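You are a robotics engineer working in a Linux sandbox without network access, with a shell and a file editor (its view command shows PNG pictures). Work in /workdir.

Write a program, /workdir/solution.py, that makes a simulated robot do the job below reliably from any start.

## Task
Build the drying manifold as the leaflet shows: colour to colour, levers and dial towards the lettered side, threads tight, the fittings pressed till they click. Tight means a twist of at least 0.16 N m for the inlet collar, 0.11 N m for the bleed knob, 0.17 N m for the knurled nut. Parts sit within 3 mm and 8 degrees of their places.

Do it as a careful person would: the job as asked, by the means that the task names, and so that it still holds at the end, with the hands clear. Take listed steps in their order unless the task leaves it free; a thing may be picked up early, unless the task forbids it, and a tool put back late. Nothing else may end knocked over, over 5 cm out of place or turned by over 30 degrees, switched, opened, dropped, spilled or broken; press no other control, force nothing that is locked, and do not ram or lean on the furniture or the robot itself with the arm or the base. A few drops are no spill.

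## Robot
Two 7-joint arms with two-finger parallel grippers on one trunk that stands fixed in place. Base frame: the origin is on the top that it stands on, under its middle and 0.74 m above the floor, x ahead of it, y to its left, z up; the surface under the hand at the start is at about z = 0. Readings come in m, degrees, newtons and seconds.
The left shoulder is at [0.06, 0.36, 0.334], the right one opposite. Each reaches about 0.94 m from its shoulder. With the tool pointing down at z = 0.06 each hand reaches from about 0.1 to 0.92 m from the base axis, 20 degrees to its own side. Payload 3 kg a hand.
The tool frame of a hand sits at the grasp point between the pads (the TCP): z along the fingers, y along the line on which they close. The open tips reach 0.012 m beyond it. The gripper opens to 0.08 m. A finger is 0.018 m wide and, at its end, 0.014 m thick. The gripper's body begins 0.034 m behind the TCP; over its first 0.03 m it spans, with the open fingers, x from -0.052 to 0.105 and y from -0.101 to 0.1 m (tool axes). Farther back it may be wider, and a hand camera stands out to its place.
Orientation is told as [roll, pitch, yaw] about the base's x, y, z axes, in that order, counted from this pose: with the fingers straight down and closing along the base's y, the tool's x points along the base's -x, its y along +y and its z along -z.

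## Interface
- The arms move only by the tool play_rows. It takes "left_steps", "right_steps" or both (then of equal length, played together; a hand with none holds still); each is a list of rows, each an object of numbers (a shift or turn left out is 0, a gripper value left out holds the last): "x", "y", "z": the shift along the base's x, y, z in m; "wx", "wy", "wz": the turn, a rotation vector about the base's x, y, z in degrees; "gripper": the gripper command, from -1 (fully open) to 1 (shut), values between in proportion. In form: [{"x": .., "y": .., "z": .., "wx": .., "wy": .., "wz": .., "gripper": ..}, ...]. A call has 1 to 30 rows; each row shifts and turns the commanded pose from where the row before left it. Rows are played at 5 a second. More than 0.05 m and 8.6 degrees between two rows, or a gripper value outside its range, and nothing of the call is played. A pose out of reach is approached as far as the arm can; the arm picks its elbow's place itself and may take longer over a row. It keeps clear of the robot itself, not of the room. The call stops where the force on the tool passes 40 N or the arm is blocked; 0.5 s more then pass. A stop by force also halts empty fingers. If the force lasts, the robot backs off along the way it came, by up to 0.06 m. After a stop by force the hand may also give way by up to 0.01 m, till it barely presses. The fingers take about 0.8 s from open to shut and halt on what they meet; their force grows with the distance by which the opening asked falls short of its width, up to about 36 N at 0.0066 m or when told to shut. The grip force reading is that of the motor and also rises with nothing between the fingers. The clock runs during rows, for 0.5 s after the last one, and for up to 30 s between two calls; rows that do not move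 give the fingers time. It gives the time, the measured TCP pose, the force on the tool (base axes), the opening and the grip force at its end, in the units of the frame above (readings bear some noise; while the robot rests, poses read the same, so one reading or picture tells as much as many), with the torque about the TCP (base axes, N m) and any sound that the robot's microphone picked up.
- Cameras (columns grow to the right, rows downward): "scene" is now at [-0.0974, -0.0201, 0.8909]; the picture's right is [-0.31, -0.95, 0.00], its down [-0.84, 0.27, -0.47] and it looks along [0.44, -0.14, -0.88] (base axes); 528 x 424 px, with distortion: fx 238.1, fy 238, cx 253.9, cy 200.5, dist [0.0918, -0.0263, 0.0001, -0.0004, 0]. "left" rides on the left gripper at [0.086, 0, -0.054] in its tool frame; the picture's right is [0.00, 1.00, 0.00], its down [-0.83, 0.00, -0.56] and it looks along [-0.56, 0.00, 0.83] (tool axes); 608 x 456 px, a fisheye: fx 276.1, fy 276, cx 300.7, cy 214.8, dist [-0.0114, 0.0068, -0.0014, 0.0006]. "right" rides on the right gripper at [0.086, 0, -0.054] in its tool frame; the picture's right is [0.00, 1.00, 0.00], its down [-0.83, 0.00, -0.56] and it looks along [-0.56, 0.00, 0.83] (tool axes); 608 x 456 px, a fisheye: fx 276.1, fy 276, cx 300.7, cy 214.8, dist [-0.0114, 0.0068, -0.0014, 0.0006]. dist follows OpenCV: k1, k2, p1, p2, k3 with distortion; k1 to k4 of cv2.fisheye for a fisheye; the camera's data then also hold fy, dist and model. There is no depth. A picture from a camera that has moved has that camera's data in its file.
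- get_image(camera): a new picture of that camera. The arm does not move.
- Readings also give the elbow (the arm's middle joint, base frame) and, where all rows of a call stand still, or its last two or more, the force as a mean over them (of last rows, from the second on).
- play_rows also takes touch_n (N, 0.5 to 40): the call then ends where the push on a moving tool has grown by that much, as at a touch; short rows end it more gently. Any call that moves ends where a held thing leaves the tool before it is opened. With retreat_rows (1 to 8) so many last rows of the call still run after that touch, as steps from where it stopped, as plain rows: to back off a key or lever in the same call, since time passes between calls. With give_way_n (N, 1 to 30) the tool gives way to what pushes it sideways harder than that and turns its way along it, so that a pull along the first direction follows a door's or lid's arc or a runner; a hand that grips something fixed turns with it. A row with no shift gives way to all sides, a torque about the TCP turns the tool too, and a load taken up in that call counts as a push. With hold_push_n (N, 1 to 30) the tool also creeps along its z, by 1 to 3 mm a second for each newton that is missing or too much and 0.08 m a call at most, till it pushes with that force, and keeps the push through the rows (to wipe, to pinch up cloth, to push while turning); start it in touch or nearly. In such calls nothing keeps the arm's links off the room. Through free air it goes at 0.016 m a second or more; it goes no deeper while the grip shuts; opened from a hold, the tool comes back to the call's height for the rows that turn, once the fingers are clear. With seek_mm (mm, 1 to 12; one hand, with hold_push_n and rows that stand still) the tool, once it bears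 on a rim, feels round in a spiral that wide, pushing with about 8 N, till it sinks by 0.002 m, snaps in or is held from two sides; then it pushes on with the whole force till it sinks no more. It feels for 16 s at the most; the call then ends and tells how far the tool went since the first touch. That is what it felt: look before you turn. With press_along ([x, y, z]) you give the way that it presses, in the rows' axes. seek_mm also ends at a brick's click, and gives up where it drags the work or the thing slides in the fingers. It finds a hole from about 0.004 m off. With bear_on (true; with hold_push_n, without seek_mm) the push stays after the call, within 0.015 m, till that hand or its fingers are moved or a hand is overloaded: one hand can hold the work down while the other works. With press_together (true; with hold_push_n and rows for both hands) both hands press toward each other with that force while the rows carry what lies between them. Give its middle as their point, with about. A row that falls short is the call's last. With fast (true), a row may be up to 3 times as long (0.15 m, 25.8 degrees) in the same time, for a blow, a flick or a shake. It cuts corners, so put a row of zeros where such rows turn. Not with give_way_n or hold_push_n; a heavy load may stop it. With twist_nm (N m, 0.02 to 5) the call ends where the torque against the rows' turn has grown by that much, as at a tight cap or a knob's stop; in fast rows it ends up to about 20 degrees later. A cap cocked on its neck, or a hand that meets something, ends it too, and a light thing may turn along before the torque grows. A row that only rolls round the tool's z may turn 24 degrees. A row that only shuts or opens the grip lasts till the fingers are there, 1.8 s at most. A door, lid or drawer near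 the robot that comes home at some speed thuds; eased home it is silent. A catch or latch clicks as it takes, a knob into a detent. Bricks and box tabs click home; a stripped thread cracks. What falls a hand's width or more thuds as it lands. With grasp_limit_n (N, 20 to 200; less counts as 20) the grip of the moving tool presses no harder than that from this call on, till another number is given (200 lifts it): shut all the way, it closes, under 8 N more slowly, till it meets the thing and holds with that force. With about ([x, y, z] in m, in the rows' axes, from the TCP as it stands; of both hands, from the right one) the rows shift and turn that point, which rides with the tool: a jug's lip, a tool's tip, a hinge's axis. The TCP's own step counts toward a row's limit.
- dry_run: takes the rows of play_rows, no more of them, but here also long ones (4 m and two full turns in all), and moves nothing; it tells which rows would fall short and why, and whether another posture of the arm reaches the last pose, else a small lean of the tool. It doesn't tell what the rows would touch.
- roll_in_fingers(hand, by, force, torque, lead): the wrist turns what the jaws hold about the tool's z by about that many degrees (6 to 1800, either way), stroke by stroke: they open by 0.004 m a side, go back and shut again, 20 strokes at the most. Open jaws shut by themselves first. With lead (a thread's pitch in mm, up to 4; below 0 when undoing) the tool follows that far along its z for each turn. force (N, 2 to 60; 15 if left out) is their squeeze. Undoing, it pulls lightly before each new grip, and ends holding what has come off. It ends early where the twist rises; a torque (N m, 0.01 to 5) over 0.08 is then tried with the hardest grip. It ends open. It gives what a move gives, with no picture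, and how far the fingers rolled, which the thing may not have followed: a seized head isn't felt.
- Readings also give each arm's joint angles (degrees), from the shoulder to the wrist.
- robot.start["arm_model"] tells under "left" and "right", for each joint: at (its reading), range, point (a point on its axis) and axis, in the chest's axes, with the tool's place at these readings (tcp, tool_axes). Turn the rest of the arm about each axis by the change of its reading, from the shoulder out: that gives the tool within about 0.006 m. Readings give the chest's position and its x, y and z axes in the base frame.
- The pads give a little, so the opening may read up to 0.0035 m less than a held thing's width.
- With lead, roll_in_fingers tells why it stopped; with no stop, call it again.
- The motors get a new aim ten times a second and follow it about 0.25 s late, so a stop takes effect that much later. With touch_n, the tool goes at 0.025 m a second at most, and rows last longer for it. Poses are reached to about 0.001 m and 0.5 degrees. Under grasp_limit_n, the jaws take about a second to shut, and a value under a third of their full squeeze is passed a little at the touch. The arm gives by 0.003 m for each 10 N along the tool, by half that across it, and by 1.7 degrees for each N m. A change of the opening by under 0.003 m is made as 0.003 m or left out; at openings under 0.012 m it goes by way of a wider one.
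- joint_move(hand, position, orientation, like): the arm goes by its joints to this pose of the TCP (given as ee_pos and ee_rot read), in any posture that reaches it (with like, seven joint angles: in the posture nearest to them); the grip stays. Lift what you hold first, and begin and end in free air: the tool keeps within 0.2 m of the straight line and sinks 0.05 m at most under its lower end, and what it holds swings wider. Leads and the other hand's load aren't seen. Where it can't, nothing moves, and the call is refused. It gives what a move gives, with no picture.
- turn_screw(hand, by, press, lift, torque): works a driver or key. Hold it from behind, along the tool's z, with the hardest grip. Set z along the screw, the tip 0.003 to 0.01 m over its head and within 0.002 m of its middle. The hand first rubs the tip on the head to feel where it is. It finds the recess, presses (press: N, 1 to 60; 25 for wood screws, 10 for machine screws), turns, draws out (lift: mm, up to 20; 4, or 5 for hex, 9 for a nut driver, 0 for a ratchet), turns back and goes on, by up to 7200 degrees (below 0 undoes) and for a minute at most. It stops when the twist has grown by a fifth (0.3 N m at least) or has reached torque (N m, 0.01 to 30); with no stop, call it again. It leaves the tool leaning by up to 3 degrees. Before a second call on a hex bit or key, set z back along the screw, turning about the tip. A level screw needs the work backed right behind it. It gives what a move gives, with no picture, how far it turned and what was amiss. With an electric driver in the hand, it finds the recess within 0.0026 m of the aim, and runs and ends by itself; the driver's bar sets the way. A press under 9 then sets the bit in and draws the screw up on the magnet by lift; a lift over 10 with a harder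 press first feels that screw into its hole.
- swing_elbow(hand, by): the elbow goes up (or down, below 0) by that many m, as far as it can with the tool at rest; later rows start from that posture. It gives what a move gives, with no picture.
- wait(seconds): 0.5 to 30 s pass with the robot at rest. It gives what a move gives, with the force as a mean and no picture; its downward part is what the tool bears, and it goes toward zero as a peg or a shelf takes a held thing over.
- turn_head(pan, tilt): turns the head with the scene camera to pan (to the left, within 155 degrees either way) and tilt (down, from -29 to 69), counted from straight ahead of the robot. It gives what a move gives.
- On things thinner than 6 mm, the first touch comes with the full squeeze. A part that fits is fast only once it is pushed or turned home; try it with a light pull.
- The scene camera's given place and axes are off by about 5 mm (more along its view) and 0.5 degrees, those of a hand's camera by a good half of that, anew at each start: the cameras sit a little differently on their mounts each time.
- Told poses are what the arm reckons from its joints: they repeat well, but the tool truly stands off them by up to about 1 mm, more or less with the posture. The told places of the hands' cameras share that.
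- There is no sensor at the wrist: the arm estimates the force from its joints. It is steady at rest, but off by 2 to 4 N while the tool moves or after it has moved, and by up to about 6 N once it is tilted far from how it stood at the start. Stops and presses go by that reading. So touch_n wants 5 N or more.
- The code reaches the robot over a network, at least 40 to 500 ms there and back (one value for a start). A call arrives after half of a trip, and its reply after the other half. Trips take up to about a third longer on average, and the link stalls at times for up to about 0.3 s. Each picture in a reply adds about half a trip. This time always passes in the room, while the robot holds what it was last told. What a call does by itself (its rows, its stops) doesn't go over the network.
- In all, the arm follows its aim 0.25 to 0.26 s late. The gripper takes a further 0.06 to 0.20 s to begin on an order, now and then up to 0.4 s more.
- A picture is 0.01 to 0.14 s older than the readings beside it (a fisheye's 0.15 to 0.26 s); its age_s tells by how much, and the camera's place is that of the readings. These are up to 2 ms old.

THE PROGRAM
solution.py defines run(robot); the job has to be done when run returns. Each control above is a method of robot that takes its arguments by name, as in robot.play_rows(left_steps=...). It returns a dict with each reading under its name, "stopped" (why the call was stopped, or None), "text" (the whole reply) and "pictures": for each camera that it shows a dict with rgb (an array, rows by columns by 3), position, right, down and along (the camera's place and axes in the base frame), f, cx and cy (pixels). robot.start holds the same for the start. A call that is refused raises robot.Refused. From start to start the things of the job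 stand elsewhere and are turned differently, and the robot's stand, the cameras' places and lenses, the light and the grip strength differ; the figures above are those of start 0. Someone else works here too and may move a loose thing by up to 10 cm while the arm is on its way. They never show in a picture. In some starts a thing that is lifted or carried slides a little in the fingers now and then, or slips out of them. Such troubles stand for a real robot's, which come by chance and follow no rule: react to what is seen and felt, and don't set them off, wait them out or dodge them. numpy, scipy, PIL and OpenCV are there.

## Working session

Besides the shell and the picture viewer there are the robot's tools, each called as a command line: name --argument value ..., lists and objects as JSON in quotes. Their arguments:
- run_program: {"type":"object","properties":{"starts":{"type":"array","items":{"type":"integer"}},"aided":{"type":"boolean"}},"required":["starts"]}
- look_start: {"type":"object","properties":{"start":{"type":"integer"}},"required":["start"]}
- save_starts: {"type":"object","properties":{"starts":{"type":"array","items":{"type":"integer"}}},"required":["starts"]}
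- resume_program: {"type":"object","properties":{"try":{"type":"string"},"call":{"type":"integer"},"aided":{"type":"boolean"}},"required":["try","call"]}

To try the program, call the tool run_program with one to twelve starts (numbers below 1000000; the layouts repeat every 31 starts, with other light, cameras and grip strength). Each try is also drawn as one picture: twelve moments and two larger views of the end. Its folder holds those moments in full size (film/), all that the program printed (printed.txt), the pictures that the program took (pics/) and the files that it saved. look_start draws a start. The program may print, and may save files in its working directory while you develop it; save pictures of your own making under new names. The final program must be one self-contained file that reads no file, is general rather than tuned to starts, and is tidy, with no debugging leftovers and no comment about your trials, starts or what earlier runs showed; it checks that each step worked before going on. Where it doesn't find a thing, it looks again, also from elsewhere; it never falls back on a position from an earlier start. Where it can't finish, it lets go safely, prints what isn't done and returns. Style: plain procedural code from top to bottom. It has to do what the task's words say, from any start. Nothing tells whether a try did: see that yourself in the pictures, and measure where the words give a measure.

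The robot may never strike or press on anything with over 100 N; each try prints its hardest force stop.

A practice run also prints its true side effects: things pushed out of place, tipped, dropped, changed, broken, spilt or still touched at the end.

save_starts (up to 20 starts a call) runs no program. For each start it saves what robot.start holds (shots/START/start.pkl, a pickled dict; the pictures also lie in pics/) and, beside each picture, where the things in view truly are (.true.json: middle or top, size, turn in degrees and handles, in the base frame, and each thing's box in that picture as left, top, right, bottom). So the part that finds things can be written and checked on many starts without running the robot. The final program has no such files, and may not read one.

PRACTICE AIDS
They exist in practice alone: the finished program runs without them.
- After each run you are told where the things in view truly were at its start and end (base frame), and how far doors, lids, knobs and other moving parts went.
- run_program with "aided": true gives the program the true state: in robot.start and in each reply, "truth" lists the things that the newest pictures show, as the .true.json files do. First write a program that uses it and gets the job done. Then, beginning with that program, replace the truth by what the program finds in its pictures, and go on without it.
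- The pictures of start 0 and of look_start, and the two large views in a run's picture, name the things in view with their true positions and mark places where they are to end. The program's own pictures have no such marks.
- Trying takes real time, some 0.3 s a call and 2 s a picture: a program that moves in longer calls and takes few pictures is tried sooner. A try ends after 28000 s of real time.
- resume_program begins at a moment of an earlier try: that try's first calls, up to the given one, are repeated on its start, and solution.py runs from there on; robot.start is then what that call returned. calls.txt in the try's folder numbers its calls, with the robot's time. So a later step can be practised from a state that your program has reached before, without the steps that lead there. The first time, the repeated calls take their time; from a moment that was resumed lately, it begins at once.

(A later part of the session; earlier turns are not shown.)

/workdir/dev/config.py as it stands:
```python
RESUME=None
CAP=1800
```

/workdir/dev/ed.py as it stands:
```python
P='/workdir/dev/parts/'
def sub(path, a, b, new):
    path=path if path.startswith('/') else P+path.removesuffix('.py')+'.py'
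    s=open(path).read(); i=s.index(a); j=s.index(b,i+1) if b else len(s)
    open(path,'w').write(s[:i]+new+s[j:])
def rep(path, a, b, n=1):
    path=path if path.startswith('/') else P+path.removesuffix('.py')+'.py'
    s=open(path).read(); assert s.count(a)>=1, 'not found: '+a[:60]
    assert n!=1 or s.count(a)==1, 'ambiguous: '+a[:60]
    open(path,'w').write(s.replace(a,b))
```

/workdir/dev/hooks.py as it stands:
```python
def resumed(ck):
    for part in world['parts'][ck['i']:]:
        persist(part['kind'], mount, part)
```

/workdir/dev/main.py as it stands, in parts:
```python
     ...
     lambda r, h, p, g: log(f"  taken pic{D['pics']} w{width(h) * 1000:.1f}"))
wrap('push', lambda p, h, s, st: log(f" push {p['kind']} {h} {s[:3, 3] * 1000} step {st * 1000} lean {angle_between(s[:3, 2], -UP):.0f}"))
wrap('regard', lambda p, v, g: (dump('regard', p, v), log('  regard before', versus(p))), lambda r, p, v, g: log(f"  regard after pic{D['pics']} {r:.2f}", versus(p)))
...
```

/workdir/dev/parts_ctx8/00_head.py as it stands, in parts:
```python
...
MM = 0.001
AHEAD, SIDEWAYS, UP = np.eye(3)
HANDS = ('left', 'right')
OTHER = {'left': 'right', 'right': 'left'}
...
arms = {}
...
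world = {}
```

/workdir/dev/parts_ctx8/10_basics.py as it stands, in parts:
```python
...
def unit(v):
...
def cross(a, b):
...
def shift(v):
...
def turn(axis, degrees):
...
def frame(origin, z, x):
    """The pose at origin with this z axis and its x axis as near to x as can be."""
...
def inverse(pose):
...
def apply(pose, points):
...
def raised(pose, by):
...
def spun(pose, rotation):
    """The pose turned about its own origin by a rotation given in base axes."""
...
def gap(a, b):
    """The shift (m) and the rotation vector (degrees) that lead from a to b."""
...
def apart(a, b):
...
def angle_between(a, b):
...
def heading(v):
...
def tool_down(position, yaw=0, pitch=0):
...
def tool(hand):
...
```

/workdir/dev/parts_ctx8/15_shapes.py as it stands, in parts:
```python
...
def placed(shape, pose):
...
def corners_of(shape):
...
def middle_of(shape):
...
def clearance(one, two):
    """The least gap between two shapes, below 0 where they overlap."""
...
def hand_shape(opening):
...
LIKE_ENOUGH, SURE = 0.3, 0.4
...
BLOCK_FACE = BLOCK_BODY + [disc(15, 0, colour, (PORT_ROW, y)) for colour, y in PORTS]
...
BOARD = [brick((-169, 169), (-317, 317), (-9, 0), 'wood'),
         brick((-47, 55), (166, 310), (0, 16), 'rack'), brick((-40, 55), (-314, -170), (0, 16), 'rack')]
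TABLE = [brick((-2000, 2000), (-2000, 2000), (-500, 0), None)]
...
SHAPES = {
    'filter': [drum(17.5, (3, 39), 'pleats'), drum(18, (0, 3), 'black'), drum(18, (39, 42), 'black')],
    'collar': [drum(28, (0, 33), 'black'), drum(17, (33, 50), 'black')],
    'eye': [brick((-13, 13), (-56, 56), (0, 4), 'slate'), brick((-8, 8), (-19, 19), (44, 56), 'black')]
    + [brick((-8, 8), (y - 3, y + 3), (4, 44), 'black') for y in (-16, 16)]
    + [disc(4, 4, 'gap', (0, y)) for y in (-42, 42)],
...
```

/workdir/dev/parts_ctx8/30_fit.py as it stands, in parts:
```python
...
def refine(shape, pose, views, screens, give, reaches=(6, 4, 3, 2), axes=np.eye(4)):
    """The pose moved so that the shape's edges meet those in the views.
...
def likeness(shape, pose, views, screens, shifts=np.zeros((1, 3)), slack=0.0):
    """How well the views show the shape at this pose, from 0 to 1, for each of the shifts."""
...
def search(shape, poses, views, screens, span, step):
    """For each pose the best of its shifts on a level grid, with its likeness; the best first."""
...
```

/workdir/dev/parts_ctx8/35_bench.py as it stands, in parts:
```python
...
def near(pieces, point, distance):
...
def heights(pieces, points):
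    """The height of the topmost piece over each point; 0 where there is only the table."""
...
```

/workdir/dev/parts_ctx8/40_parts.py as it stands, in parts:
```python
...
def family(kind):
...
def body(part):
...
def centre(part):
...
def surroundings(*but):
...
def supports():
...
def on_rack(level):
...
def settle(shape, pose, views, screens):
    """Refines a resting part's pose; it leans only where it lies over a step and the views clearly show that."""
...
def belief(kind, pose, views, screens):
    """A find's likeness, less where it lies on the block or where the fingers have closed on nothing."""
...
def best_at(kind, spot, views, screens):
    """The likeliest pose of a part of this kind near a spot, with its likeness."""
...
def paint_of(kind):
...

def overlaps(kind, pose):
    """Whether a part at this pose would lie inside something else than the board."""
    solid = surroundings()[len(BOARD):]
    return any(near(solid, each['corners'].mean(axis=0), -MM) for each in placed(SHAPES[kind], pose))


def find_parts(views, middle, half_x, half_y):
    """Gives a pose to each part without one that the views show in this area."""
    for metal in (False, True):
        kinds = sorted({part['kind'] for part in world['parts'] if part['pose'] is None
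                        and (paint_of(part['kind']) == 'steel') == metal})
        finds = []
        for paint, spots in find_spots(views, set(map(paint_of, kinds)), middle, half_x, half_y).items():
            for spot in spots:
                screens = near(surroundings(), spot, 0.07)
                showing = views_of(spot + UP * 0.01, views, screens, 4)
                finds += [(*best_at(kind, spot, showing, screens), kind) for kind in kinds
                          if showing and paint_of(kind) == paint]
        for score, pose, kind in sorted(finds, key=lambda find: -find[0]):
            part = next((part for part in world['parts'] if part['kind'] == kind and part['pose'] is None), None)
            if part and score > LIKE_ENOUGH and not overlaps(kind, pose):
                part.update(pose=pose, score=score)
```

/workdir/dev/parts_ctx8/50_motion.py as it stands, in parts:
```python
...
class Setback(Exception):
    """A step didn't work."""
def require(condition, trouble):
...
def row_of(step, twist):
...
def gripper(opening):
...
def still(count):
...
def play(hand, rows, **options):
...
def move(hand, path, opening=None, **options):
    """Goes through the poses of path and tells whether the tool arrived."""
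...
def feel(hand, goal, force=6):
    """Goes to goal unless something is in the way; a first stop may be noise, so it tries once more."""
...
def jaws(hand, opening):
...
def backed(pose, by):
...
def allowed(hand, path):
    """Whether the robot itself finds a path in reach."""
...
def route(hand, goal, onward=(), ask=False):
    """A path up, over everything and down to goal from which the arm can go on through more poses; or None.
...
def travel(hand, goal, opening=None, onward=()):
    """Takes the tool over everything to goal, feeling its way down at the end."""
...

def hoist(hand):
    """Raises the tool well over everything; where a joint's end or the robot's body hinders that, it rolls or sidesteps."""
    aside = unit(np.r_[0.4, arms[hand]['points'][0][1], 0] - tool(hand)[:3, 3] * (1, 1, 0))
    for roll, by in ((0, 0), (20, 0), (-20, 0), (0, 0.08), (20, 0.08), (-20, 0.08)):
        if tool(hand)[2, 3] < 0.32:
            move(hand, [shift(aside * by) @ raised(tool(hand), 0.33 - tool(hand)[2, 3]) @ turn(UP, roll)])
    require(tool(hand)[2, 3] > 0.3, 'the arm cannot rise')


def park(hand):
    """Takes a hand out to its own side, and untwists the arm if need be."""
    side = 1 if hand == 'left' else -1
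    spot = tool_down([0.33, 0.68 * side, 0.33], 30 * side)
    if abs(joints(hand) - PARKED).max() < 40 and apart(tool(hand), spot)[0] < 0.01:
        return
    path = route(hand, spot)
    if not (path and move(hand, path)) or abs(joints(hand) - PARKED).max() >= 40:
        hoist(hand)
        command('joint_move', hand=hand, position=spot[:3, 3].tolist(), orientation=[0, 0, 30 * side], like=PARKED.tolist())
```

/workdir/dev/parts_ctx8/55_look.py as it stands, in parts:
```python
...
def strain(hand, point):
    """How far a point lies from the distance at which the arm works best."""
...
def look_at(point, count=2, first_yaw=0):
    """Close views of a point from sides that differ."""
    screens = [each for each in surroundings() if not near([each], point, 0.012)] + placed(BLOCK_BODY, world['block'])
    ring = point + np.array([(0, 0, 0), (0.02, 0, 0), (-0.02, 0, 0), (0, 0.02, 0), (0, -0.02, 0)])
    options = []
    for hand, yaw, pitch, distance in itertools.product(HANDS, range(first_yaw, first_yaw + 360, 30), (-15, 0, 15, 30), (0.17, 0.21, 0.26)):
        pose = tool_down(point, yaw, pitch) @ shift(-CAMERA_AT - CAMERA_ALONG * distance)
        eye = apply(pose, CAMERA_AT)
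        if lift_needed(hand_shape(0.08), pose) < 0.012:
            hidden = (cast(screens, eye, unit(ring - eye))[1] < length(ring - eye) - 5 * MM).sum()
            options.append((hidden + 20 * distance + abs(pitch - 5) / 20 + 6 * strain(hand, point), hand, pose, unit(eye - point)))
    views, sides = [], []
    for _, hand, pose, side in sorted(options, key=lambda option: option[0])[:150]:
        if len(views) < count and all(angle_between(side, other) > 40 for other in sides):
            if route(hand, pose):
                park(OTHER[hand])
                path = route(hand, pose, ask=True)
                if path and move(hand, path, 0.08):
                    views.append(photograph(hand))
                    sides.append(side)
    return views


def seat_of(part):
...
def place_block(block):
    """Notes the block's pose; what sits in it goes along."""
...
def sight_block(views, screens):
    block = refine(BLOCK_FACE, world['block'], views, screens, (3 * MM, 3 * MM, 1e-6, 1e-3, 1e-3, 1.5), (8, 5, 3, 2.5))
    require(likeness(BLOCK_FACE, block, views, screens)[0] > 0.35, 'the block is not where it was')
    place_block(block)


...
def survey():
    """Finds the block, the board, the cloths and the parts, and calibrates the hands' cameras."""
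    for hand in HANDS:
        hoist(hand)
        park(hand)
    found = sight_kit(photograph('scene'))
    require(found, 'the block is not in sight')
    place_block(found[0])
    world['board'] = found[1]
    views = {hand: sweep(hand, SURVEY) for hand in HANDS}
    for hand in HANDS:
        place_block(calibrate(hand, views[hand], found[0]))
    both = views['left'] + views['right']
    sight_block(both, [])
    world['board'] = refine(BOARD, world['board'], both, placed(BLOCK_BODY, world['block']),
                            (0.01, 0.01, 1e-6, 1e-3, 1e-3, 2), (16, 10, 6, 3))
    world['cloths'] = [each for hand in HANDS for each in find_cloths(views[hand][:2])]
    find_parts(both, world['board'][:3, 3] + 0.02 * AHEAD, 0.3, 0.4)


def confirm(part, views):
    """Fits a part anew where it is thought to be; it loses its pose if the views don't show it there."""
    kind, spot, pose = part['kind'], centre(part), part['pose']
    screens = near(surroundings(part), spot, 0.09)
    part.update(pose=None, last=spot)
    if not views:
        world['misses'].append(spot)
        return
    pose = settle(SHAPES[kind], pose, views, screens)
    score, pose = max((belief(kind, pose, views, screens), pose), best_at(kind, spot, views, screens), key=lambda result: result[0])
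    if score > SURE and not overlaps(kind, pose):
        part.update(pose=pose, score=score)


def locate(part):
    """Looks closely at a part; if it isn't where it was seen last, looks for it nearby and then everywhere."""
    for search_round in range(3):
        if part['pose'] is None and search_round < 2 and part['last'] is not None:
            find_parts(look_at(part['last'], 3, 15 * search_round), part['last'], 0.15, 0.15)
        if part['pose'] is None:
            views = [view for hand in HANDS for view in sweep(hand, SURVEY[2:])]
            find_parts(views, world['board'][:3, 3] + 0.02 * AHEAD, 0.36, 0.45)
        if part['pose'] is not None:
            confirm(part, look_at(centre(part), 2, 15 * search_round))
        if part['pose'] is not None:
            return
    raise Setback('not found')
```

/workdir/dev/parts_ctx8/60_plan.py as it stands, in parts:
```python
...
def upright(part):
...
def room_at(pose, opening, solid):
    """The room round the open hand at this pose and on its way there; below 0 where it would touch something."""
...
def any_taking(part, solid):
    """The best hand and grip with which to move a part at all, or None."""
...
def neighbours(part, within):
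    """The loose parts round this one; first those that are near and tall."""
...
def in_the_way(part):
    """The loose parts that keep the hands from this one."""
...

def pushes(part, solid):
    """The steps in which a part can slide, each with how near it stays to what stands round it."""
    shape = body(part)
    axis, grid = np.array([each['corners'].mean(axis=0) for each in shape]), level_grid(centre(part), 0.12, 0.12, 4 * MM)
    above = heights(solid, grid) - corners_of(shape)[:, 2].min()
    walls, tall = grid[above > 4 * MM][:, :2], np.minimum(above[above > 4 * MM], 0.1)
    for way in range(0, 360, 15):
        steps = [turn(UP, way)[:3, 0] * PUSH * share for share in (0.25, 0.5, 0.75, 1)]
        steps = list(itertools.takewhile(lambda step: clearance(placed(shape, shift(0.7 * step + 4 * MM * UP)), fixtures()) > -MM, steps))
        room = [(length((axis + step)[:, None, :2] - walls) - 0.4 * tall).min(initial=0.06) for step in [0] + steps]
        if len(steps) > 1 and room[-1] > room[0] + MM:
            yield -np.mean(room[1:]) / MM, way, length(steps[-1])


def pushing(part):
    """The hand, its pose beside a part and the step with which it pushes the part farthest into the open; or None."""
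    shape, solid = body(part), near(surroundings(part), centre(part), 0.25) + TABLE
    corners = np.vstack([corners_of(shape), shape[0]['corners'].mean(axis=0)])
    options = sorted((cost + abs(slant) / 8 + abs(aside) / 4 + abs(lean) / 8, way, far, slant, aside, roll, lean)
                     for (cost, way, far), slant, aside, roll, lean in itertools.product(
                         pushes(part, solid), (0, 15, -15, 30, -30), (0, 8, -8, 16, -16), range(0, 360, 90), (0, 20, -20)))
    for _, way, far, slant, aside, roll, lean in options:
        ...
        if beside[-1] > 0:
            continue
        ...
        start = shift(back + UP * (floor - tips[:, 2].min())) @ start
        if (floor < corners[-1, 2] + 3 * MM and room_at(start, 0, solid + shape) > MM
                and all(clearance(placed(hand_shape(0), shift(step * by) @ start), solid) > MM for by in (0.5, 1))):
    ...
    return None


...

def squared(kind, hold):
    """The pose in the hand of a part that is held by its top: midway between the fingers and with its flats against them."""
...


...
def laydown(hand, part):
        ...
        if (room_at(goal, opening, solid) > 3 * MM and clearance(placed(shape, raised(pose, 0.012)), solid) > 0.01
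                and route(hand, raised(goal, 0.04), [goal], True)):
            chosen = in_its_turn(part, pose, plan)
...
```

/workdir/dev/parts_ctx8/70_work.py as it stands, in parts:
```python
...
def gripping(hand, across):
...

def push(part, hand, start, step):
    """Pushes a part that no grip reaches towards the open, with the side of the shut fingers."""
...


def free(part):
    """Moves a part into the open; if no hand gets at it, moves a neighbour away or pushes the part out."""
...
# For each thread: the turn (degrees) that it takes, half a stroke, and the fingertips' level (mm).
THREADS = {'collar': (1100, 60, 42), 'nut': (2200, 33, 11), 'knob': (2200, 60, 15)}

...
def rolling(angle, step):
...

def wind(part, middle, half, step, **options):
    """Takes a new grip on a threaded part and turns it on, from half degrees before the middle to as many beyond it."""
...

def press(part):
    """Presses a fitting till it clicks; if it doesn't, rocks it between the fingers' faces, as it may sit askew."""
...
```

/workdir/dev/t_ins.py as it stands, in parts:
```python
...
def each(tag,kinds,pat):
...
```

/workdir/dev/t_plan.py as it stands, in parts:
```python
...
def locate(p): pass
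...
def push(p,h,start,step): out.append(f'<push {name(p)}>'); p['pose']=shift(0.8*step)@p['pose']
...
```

View /tmp/a.png

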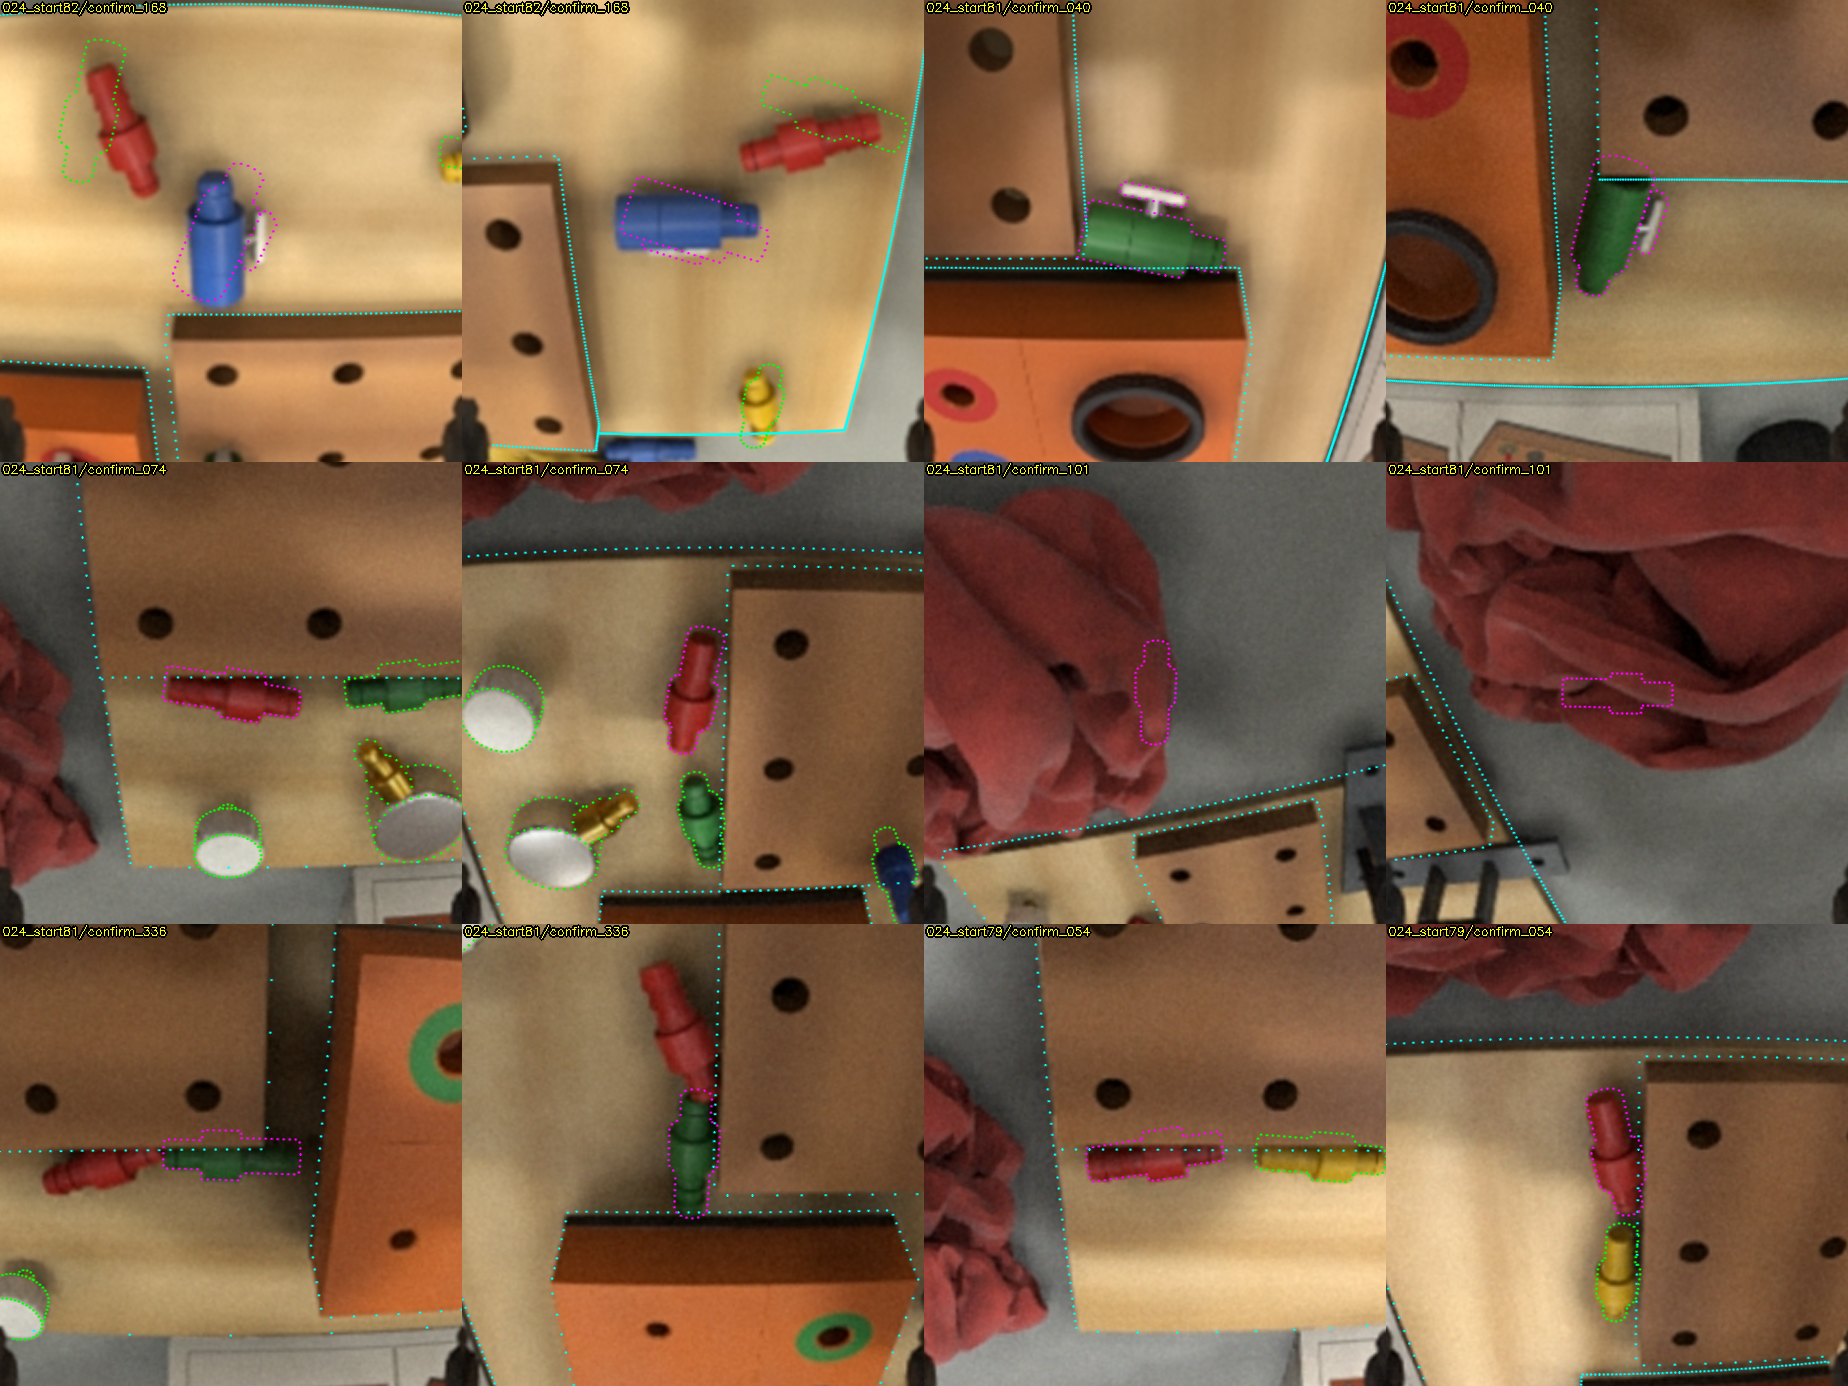

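```bash
cd /workdir; cat > /tmp/e1.py <<'E'
exec(open('/workdir/dev/ed.py').read())
# 1 screw
sub('70_work', "def wind(part", "def press(part", '''def wind(part, middle, half, step, twist):
    """Takes a new grip on a threaded part and turns it on, from half degrees before the middle to as many beyond it.

    Tells whether the twist rose by that much."""
    hand = part['hand']
    jaws(hand, part['width'] + 8 * MM)
    offset, off_turn = gap(tool(hand), middle)
    play(hand, [row_of(offset, off_turn * (1, 1, 0))] + rolling(half + off_turn[2], 23) + [gripper(0)])
    require(gripping(hand, part['width']) and apart(tool(hand), middle)[0] < 4 * MM, 'the fingers did not close on it')
    stopped = play(hand, rolling(-2 * half, step) + still(2), twist_nm=twist)['stopped']
    part['rolled'] += half - gap(middle, tool(hand))[1][2]
    return 'torque' in str(stopped)


def screw(part):
    """Turns a threaded part in strokes that clear its neighbours, short ones at the end, and tells whether it got tight."""
    hand, (turns, half, level) = part['hand'], THREADS[part['kind']]
    pose = tool(hand) @ part['hold']
    foot = np.r_[pose[:2, 3], seat_of(part)[2, 3]]
    middle = frame(foot + UP * (level + 12) * MM, -UP, tool(hand)[:3, 0])
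    jaws(hand, part['width'] + 8 * MM)
    require(feel(hand, middle, 8), 'the fingers met something')
    part['hold'] = inverse(middle) @ frame(foot, UP, pose[:3, 0])
    firm, last = 0, max(part['rolled'], turns) + 0.4 * turns
    while firm < 3 and part['rolled'] < last:
        ending = firm or turns - 2 * half < part['rolled'] < turns + 150
        firm = firm + 1 if wind(part, middle, *((12, 12.5, 0.2) if ending else (half, 23, 0.3))) else 0
    return firm == 3 and part['rolled'] > 0.8 * turns


''')
rep('70_work', "THREADS = {'collar': (1100, 60, 42), 'nut': (2200, 33, 11), 'knob': (2200, 60, 15)}", "THREADS = {'collar': (1080, 60, 41), 'nut': (2150, 33, 10), 'knob': (2150, 60, 15)}")
# 2 block
rep('55_look', '''    block = refine(BLOCK_FACE, world['block'], views, screens, (3 * MM, 3 * MM, 1e-6, 1e-3, 1e-3, 1.5), (8, 5, 3, 2.5))
    require(likeness(BLOCK_FACE, block, views, screens)[0] > 0.35, 'the block is not where it was')
    place_block(block)
''', '''    """Fits the block's pose anew; if it has been shifted far, searches for it round its old place."""
    block = world['block']
    for _ in range(2):
        block = refine(BLOCK_FACE, block, views, screens, (3 * MM, 3 * MM, 1e-6, 1e-3, 1e-3, 1.5), (8, 5, 3, 2.5))
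        if likeness(BLOCK_FACE, block, views, screens)[0] > 0.35:
            place_block(block)
            return
        block = search(BLOCK_FACE, [block @ turn(UP, yaw) for yaw in range(-8, 9, 2)], views, screens, 0.03, 3 * MM)[0][1]
    raise Setback('the block is not where it was')
''')
# 4 look_at
rep('55_look', "6 * strain(hand, point), hand", "6 * strain(hand, backed(pose, 0.2)[:3, 3]), hand")
rep('55_look', "(-15, 0, 15, 30), (0.17, 0.21, 0.26))", "range(-30, 31, 15), (0.17, 0.21, 0.26))")
# 5 hoist, laydown
sub('50_motion', "def hoist(hand)", "def park(hand)", '''def hoist(hand):
    """Raises the tool well over everything; where a joint's end or the robot's body hinders that, it sidesteps or turns."""
    for _ in range(15):
        pose = tool(hand)
        if pose[2, 3] > 0.3:
            return
        aside = unit(np.r_[0.4, arms[hand]['points'][0][1], 0] - pose[:3, 3] * (1, 1, 0))
        righted = spun(pose, turn(cross(pose[:3, 2], -UP), min(angle_between(pose[:3, 2], -UP), 15)))
        goals = [raised(pose, 0.33 - pose[2, 3])] + [
            shift(aside * by + UP * up) @ each @ turn(UP, roll)
            for by, up in ((0, 0.04), (0.04, 0.04), (0.04, 0.01)) for each in (pose, righted) for roll in (0, 20, -20)]
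        goal = next((goal for goal in goals if allowed(hand, [goal])), goals[-1])
        move(hand, [goal])
    raise Setback('the arm cannot rise')


''')
rep('60_plan', "and route(hand, raised(goal, 0.04), [goal], True)):", "and route(hand, raised(goal, 0.04), [goal, backed(goal, 0.05), raised(backed(goal, 0.05), 0.1)], True)):")
# 6 cloths
rep('55_look', "    world['cloths'] = [each for hand in HANDS", "    world['cloths'] = []\n    world['cloths'] = [each for hand in HANDS")
# 7, 8 confirm
sub('55_look', "def confirm(part", "def locate(part", '''def refit(part, pose, views):
    """The pose near this one at which the views show a part, with its likeness."""
    kind, spot = part['kind'], apply(pose, middle_of(SHAPES[part['kind']]))
    screens = near(surroundings(part), spot, 0.09)
    pose = settle(SHAPES[kind], pose, views, screens)
    return max((belief(kind, pose, views, screens), pose), best_at(kind, spot, views, screens), key=lambda result: result[0])


def confirm(part, views):
    """Fits a part and its neighbours anew, as they may have rolled; it loses its pose if the views don't show it there."""
    spot, pose, others = centre(part), part['pose'], neighbours(part, 0.1)
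    part.update(pose=None, last=spot)
    for other in others if views else ():
        before = likeness(SHAPES[other['kind']], other['pose'], views, near(surroundings(other), centre(other), 0.09))[0]
        score, moved = refit(other, other['pose'], views) if before < 0.5 else (0, None)
        if score > max(SURE, before + 0.1) and not overlaps(other, moved):
            other['pose'] = moved
    score, pose = refit(part, pose, views) if views else (0, None)
    if score > SURE and not overlaps(part, pose):
        part.update(pose=pose, score=score)
    else:
        world['misses'].append(spot)


''')
sub('40_parts', "def overlaps(kind", "def find_parts(", '''def overlaps(part, pose):
    """Whether a part at this pose would lie inside the block, a cloth or another part of its paint."""
    unlike = [other for other in world['parts'] if paint_of(other['kind']) != paint_of(part['kind'])]
    solid = surroundings(part, *unlike)[len(BOARD):]
    return any(near(solid, each['corners'].mean(axis=0), -MM) for each in placed(SHAPES[part['kind']], pose))


''')
rep('40_parts', "not overlaps(kind, pose):", "not overlaps(part, pose):")
# 9 rolls and skims
rep('60_plan', '''def pushes(part, solid):''', '''def pushes(part, solid, ways):''')
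rep('60_plan', "    for way in range(0, 360, 15):\n        steps", "    for way in ways:\n        steps")
rep('60_plan', "pushes(part, solid), (0, 15", "pushes(part, solid, range(0, 360, 15)), (0, 15")
sub('60_plan', "        if (floor < corners[-1, 2] + 3 * MM and room_at", "def squared(", '''        on_end = abs(toward[:3, 0] @ part['pose'][:3, 2]) > 0.9 and beside[-1] < -4 * MM
        if floor < (corners[:, 2].max() - 2 * MM if on_end else corners[-1, 2] + 3 * MM) and room_at(start, 0, solid + shape) > MM:
            stroke = stroking(part, start, step, solid, MM)
            if stroke:
                return stroke
    return None


def rolling_out(part):
    """The hand, its pose on top of a lying round part and the step with which it rolls the part into the open; or None."""
    if upright(part) or family(part['kind']) not in ('tail', 'stopper'):
        return None
    shape, solid = body(part), near(surroundings(part), centre(part), 0.25) + TABLE
    crest = np.r_[shape[0]['corners'].mean(axis=0)[:2], corners_of(shape)[:, 2].max()]
    ways = sorted(pushes(part, solid, heading(part['pose'][:3, 2]) + np.array([90, -90])))
    for (_, way, _), (roll, sole), aside in itertools.product(ways, ((90, 28), (270, 28), (0, 18), (180, 18)), (0, 7, -7)):
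        axes = turn(UP, way)[:3, :3]
        start = tool_down(crest + axes @ (4 - sole / 2, aside, 13.5) * MM, way + roll)
        stroke = room_at(start, 0, solid) > MM and stroking(part, start, axes[:, 0] * 2 * (sole - 8) * MM, solid, MM)
        if stroke:
            return stroke + (3.5 * MM,)
    return None


def way_out(part):
    """The part to move first so as to free this one, with the stroke for it if it is not to be taken."""
    taking = any_taking(part, surroundings(part))
    stroke = None if taking and taking[1]['cost'] < 7 else rolling_out(part)
    if taking or stroke:
        return part, stroke
    for other in in_the_way(part) + neighbours(part, 0.06):
        if any_taking(other, surroundings(other)):
            return other, None
    racked = upright(part) and on_rack(heights(supports(), centre(part)[None])[0])
    stroke = None if racked else pushing(part)
    if stroke:
        return part, stroke
    for other in neighbours(part, 0.14):
        if any_taking(other, surroundings(other)):
            return other, None
    raise Setback('no hand can get at it')


''')
rep('60_plan', '''def pushing(part):''', '''def stroking(part, start, step, solid, room):
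    """The hand that can make this step with its fingers shut, with the step; None if there is none or it has been tried."""
    if all(clearance(placed(hand_shape(0), shift(step * by) @ start), solid) > room for by in (0.5, 1)):
        for hand in sorted(HANDS, key=lambda hand: strain(hand, start[:3, 3])):
            tried = any(other == hand and apart(start, pose)[0] < 8 * MM for other, pose in part['tried'])
            if not tried and route(hand, backed(start, 0.05), [start, shift(step) @ start]):
                return hand, start, step
    return None


def pushing(part):''')
rep('60_plan', "def stroking(part, start, step, solid, room):", "def stroking(part, start, step, solid):")
rep('60_plan', "solid) > room for by in (0.5, 1)):", "solid) > MM for by in (0.5, 1)):")
rep('60_plan', "stroking(part, start, step, solid, MM)", "stroking(part, start, step, solid)")
rep('60_plan', "(sole - 8) * MM, solid, MM)", "(sole - 8) * MM, solid)")
sub('70_work', "def push(part", "def free(part", '''def push(part, hand, start, step, sink=0.0):
    """Moves a part towards the open with the shut fingers: pushes it with their side, or sinks onto it and rolls it."""
    part['tried'].append((hand, start))
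    park(OTHER[hand])
    travel(hand, backed(start, 0.05), 0, [start, shift(step) @ start])
    feel(hand, backed(start, 0.03))
    require(feel(hand, start), 'the fingers met something')
    move(hand, [raised(start, -sink)])
    level = tool(hand)[2, 3]
    feel(hand, raised(shift(step) @ start, level - start[2, 3]), 7)
    part['pose'] = shift((0.5 if sink else 0.8) * (tool(hand) - start)[:3, 3] * (1, 1, 0)) @ part['pose']
    eased = raised(tool(hand), 2 * sink) if sink else shift(-0.1 * step) @ tool(hand)
    move(hand, [eased, backed(eased, 0.05)])


''')
E
python /tmp/e1.py; sed -i "/held_twist/d; s/wrap('push', lambda p, h, s, st:/wrap('push', lambda p, h, s, st, sink=0:/; s/step {st \* 1000} lean/step {st * 1000} sink {sink} lean/" dev/main.py; sed -i 's/def push(p,h,start,step): out.append(f.<push {name(p)}>.); p\[.pose.\]=shift(0.8\*step)/def push(p,h,start,step,sink=0): out.append(f"<{\x27roll\x27 if sink else \x27push\x27} {name(p)}>"); p["tried"].append((h,start)); p["pose"]=shift((0.5 if sink else 0.8)*step)/' dev/t_plan.py; grep -n "def push" dev/t_plan.py; export OMP_NUM_THREADS=1 OPENBLAS_NUM_THREADS=1; time timeout 560 python dev/t_plan.py 6 13 17 19 20 0 1 5
```

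```text
29:def push(p,h,start,step,sink=0): out.append(f"<{'roll' if sink else 'push'} {name(p)}>"); p["tried"].append((h,start)); p["pose"]=shift((0.5 if sink else 0.8)*step)@p['pose']
13: [redtai ra6] [yeltai rf1] | [nut lt1] [nut rt2] [sto la6] [blutai ra4] [gretai ra5] 34s
6: [col lt0] [fil lt0] <push sto> <push sto> [blutai rt1] [redtai rt0] [gau rf0] <roll yeltai> | [eye lt1] [nut rt2] [nut rt4] [sto ra5] [bluval rf0] [yelval lf0] [yeltai ra6] [gretai ra4] 69s
19: [greval la12] [yeltai rt2] <roll redtai> [gretai ra10] | [sto la3] [bluval la3] [redtai ra3] 20s
17: [col lt0] <push sto> [sto la3] <push bluval> [bluval la11] [fil rt0] [bluval lf1] [bluval lf0] NOPLACE [bluval lf0] NOPLACE [bluval lf0] NOPLACE <roll redtai> [redtai ra5] [yeltai ra7] | [eye lt2] [sto ra3] [redval la3] [bluval la3] [yelval la3] [redtai lt0] [redtai lf0] NOPLACE [redtai lf0] NOPLACE [redtai lf0] NOPLACE [redtai lf0] NOPLACE [redtai lf0] NOPLACE **greval STUCK** [blutai ra5] [gretai rt1] 59s
20: [sto la6] [gau ra4] <roll blutai> [kno rt0] [blutai ra5] [gretai ra6] | [col lt1] [nut lt4] [sto la3] [redval ra7] [bluval la6] [yelval la3] [redtai ra7] [yeltai ra3] 33s
0: [yelval la3] <roll sto> [fil lt0] <push greval> | [nut lt1] [nut lt0] [kno rt1] [gau ra6] [sto ra4] [sto la5] [redval ra3] [redtai rt4] [blutai ra4] [yeltai rt2] [gretai rt0] 36s
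1: <roll sto> [greval la3] [yeltai ra7] [redtai ra15] | [sto ra3] [sto lt6] [redval ra3] [blutai la6] 21s
5: [sto rf2] [redtai ra3] | [kno rt1] [gau rf3] [sto la6] [redval la3] [bluval la4] (yelval 6) [blutai rt0] [yeltai ra4] 16s
real	2m25.283s
user	4m45.120s
sys	0m0.280s
```

```bash
cd /workdir && cat dev/config.py && cat dev/build.sh && wc -l dev/parts/*.py && cat dev/ed.py && cat dev/t_plan.py
```

```text
RESUME=None
CAP=1800
#!/bin/bash
# usage: build.sh [dev main]   (no argument: the final program)
cd /workdir
if [ -z "$1" ]; then cat dev/parts/*.py > solution.py; else cat dev/parts/*.py dev/$1 > solution.py; fi
python -c "import ast;ast.parse(open('/workdir/solution.py').read())" && wc -l solution.py
   21 dev/parts/00_head.py
  151 dev/parts/10_basics.py
  126 dev/parts/15_shapes.py
   97 dev/parts/20_camera.py
  132 dev/parts/30_fit.py
  102 dev/parts/35_bench.py
  166 dev/parts/40_parts.py
  177 dev/parts/50_motion.py
  144 dev/parts/55_look.py
  325 dev/parts/60_plan.py
  383 dev/parts/70_work.py
 1824 total
P='/workdir/dev/parts/'
def sub(path, a, b, new):
    path=path if path.startswith('/') else P+path.removesuffix('.py')+'.py'
    s=open(path).read(); i=s.index(a); j=s.index(b,i+1) if b else len(s)
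    open(path,'w').write(s[:i]+new+s[j:])
def rep(path, a, b, n=1):
    path=path if path.startswith('/') else P+path.removesuffix('.py')+'.py'
    s=open(path).read(); assert s.count(a)>=1, 'not found: '+a[:60]
    assert n!=1 or s.count(a)==1, 'ambiguous: '+a[:60]
    open(path,'w').write(s.replace(a,b))
exec(open('/workdir/dev/lib.py').read())
from multiprocessing import Pool
class Fake:
    Refused=KeyError
    def dry_run(self,**k): return {'every row is in reach':1}
def put(hand,pose):
    q=solve_arm(hand,pose,PARKED)
    r=state['reading']; r[hand+'_ee_pos']=pose[:3,3]; r[hand+'_ee_rot']=Rotation.from_matrix((pose@inverse(FINGERS_DOWN))[:3,:3]).as_euler('xyz',degrees=True); r[hand+'_joint angles']=q
def setup(k):
    d=load(surveys()[k]); state.update(reading=d['start'],robot=Fake()); read_arms(d['start'])
    w=load(f'/workdir/dev/cache/w{k}.pkl'); world.update(w); world['parts']=kit(); world['misses']=[]
    for p,o in zip(world['parts'],w['parts']): p['pose']=o['pose']; p['score']=1
    for h,s in (('left',1),('right',-1)): put(h,tool_down([0.33,0.68*s,0.33],30*s))
def desc(p,c):
    g=c[1]; return f"{c[0][0]}{g['end'][0]}{angle_between((p['pose']@g['pose'])[:3,2],-UP):.0f}/{(g['opening']-g['width'])*1000:.0f}"
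def topview(p,half=.11,cell=.0011):
    c=centre(p); g=level_grid(c,half,half,cell); h=heights(surroundings(p),g); m=heights(body(p),g)>0
    im=cv2.applyColorMap(np.uint8(np.clip(h*2500,0,255)),cv2.COLORMAP_JET)[...,::-1].copy(); im[m]=255
    return np.ascontiguousarray(im[::-1,::-1])
name=lambda p:''.join(w[:3] for w in p['kind'].split())
out=[]
def locate(p): pass
def pick(h,p,g):
    out.append(f"[{name(p)} {h[0]}{g['end'][0]}{g['cost']:.0f}]"); p.update(hand=h,hold=inverse(g['pose']),rested=p['pose'],pose=None)
def put_down(p):
    h=p['hand']; pose=laydown(h,p)@p['hold']; p['hand']=None
    if apart(pose,p['rested'])[0]<1e-6: out.append('NOPLACE')
    p['pose']=pose
def push(p,h,start,step,sink=0): out.append(f"<{'roll' if sink else 'push'} {name(p)}>"); p["tried"].append((h,start)); p["pose"]=shift((0.5 if sink else 0.8)*step)@p['pose']
def one(k):
    setup(k); t0=time.time(); out[:]=[f'{k}:']; ims=[]
    def stuck(p): out.append(f'**{name(p)} STUCK**'); ims.append(label(topview(p),f"{k} {name(p)} {centre(p)[:2]}"))
    for p in world['parts']:
        if p['pose'] is None: out.append(f'?{name(p)}'); continue
        try: prepare(p)
        except Setback: stuck(p)
    out.append('|')
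    for p in world['parts']:
        if p['pose'] is not None:
            try:
                for _ in range(6):
                    c=plan(p)
                    if c: break
                    free(p)
                require(c,'')
                if c[1]['cost']>5: out.append(f"({name(p)} {c[1]['cost']:.0f})")
            except Setback: stuck(p)
        p.update(pose=seat_of(p),mounted=True,seater='left')
    print(*out,f'{time.time()-t0:.0f}s',flush=True)
    return ims
if __name__=='__main__':
    R=sum(Pool(2).map(one,[int(a) for a in sys.argv[1:]] or list(surveys()),1),[])
    if R: save('/tmp/a.png',tile(R[:40],6))
```

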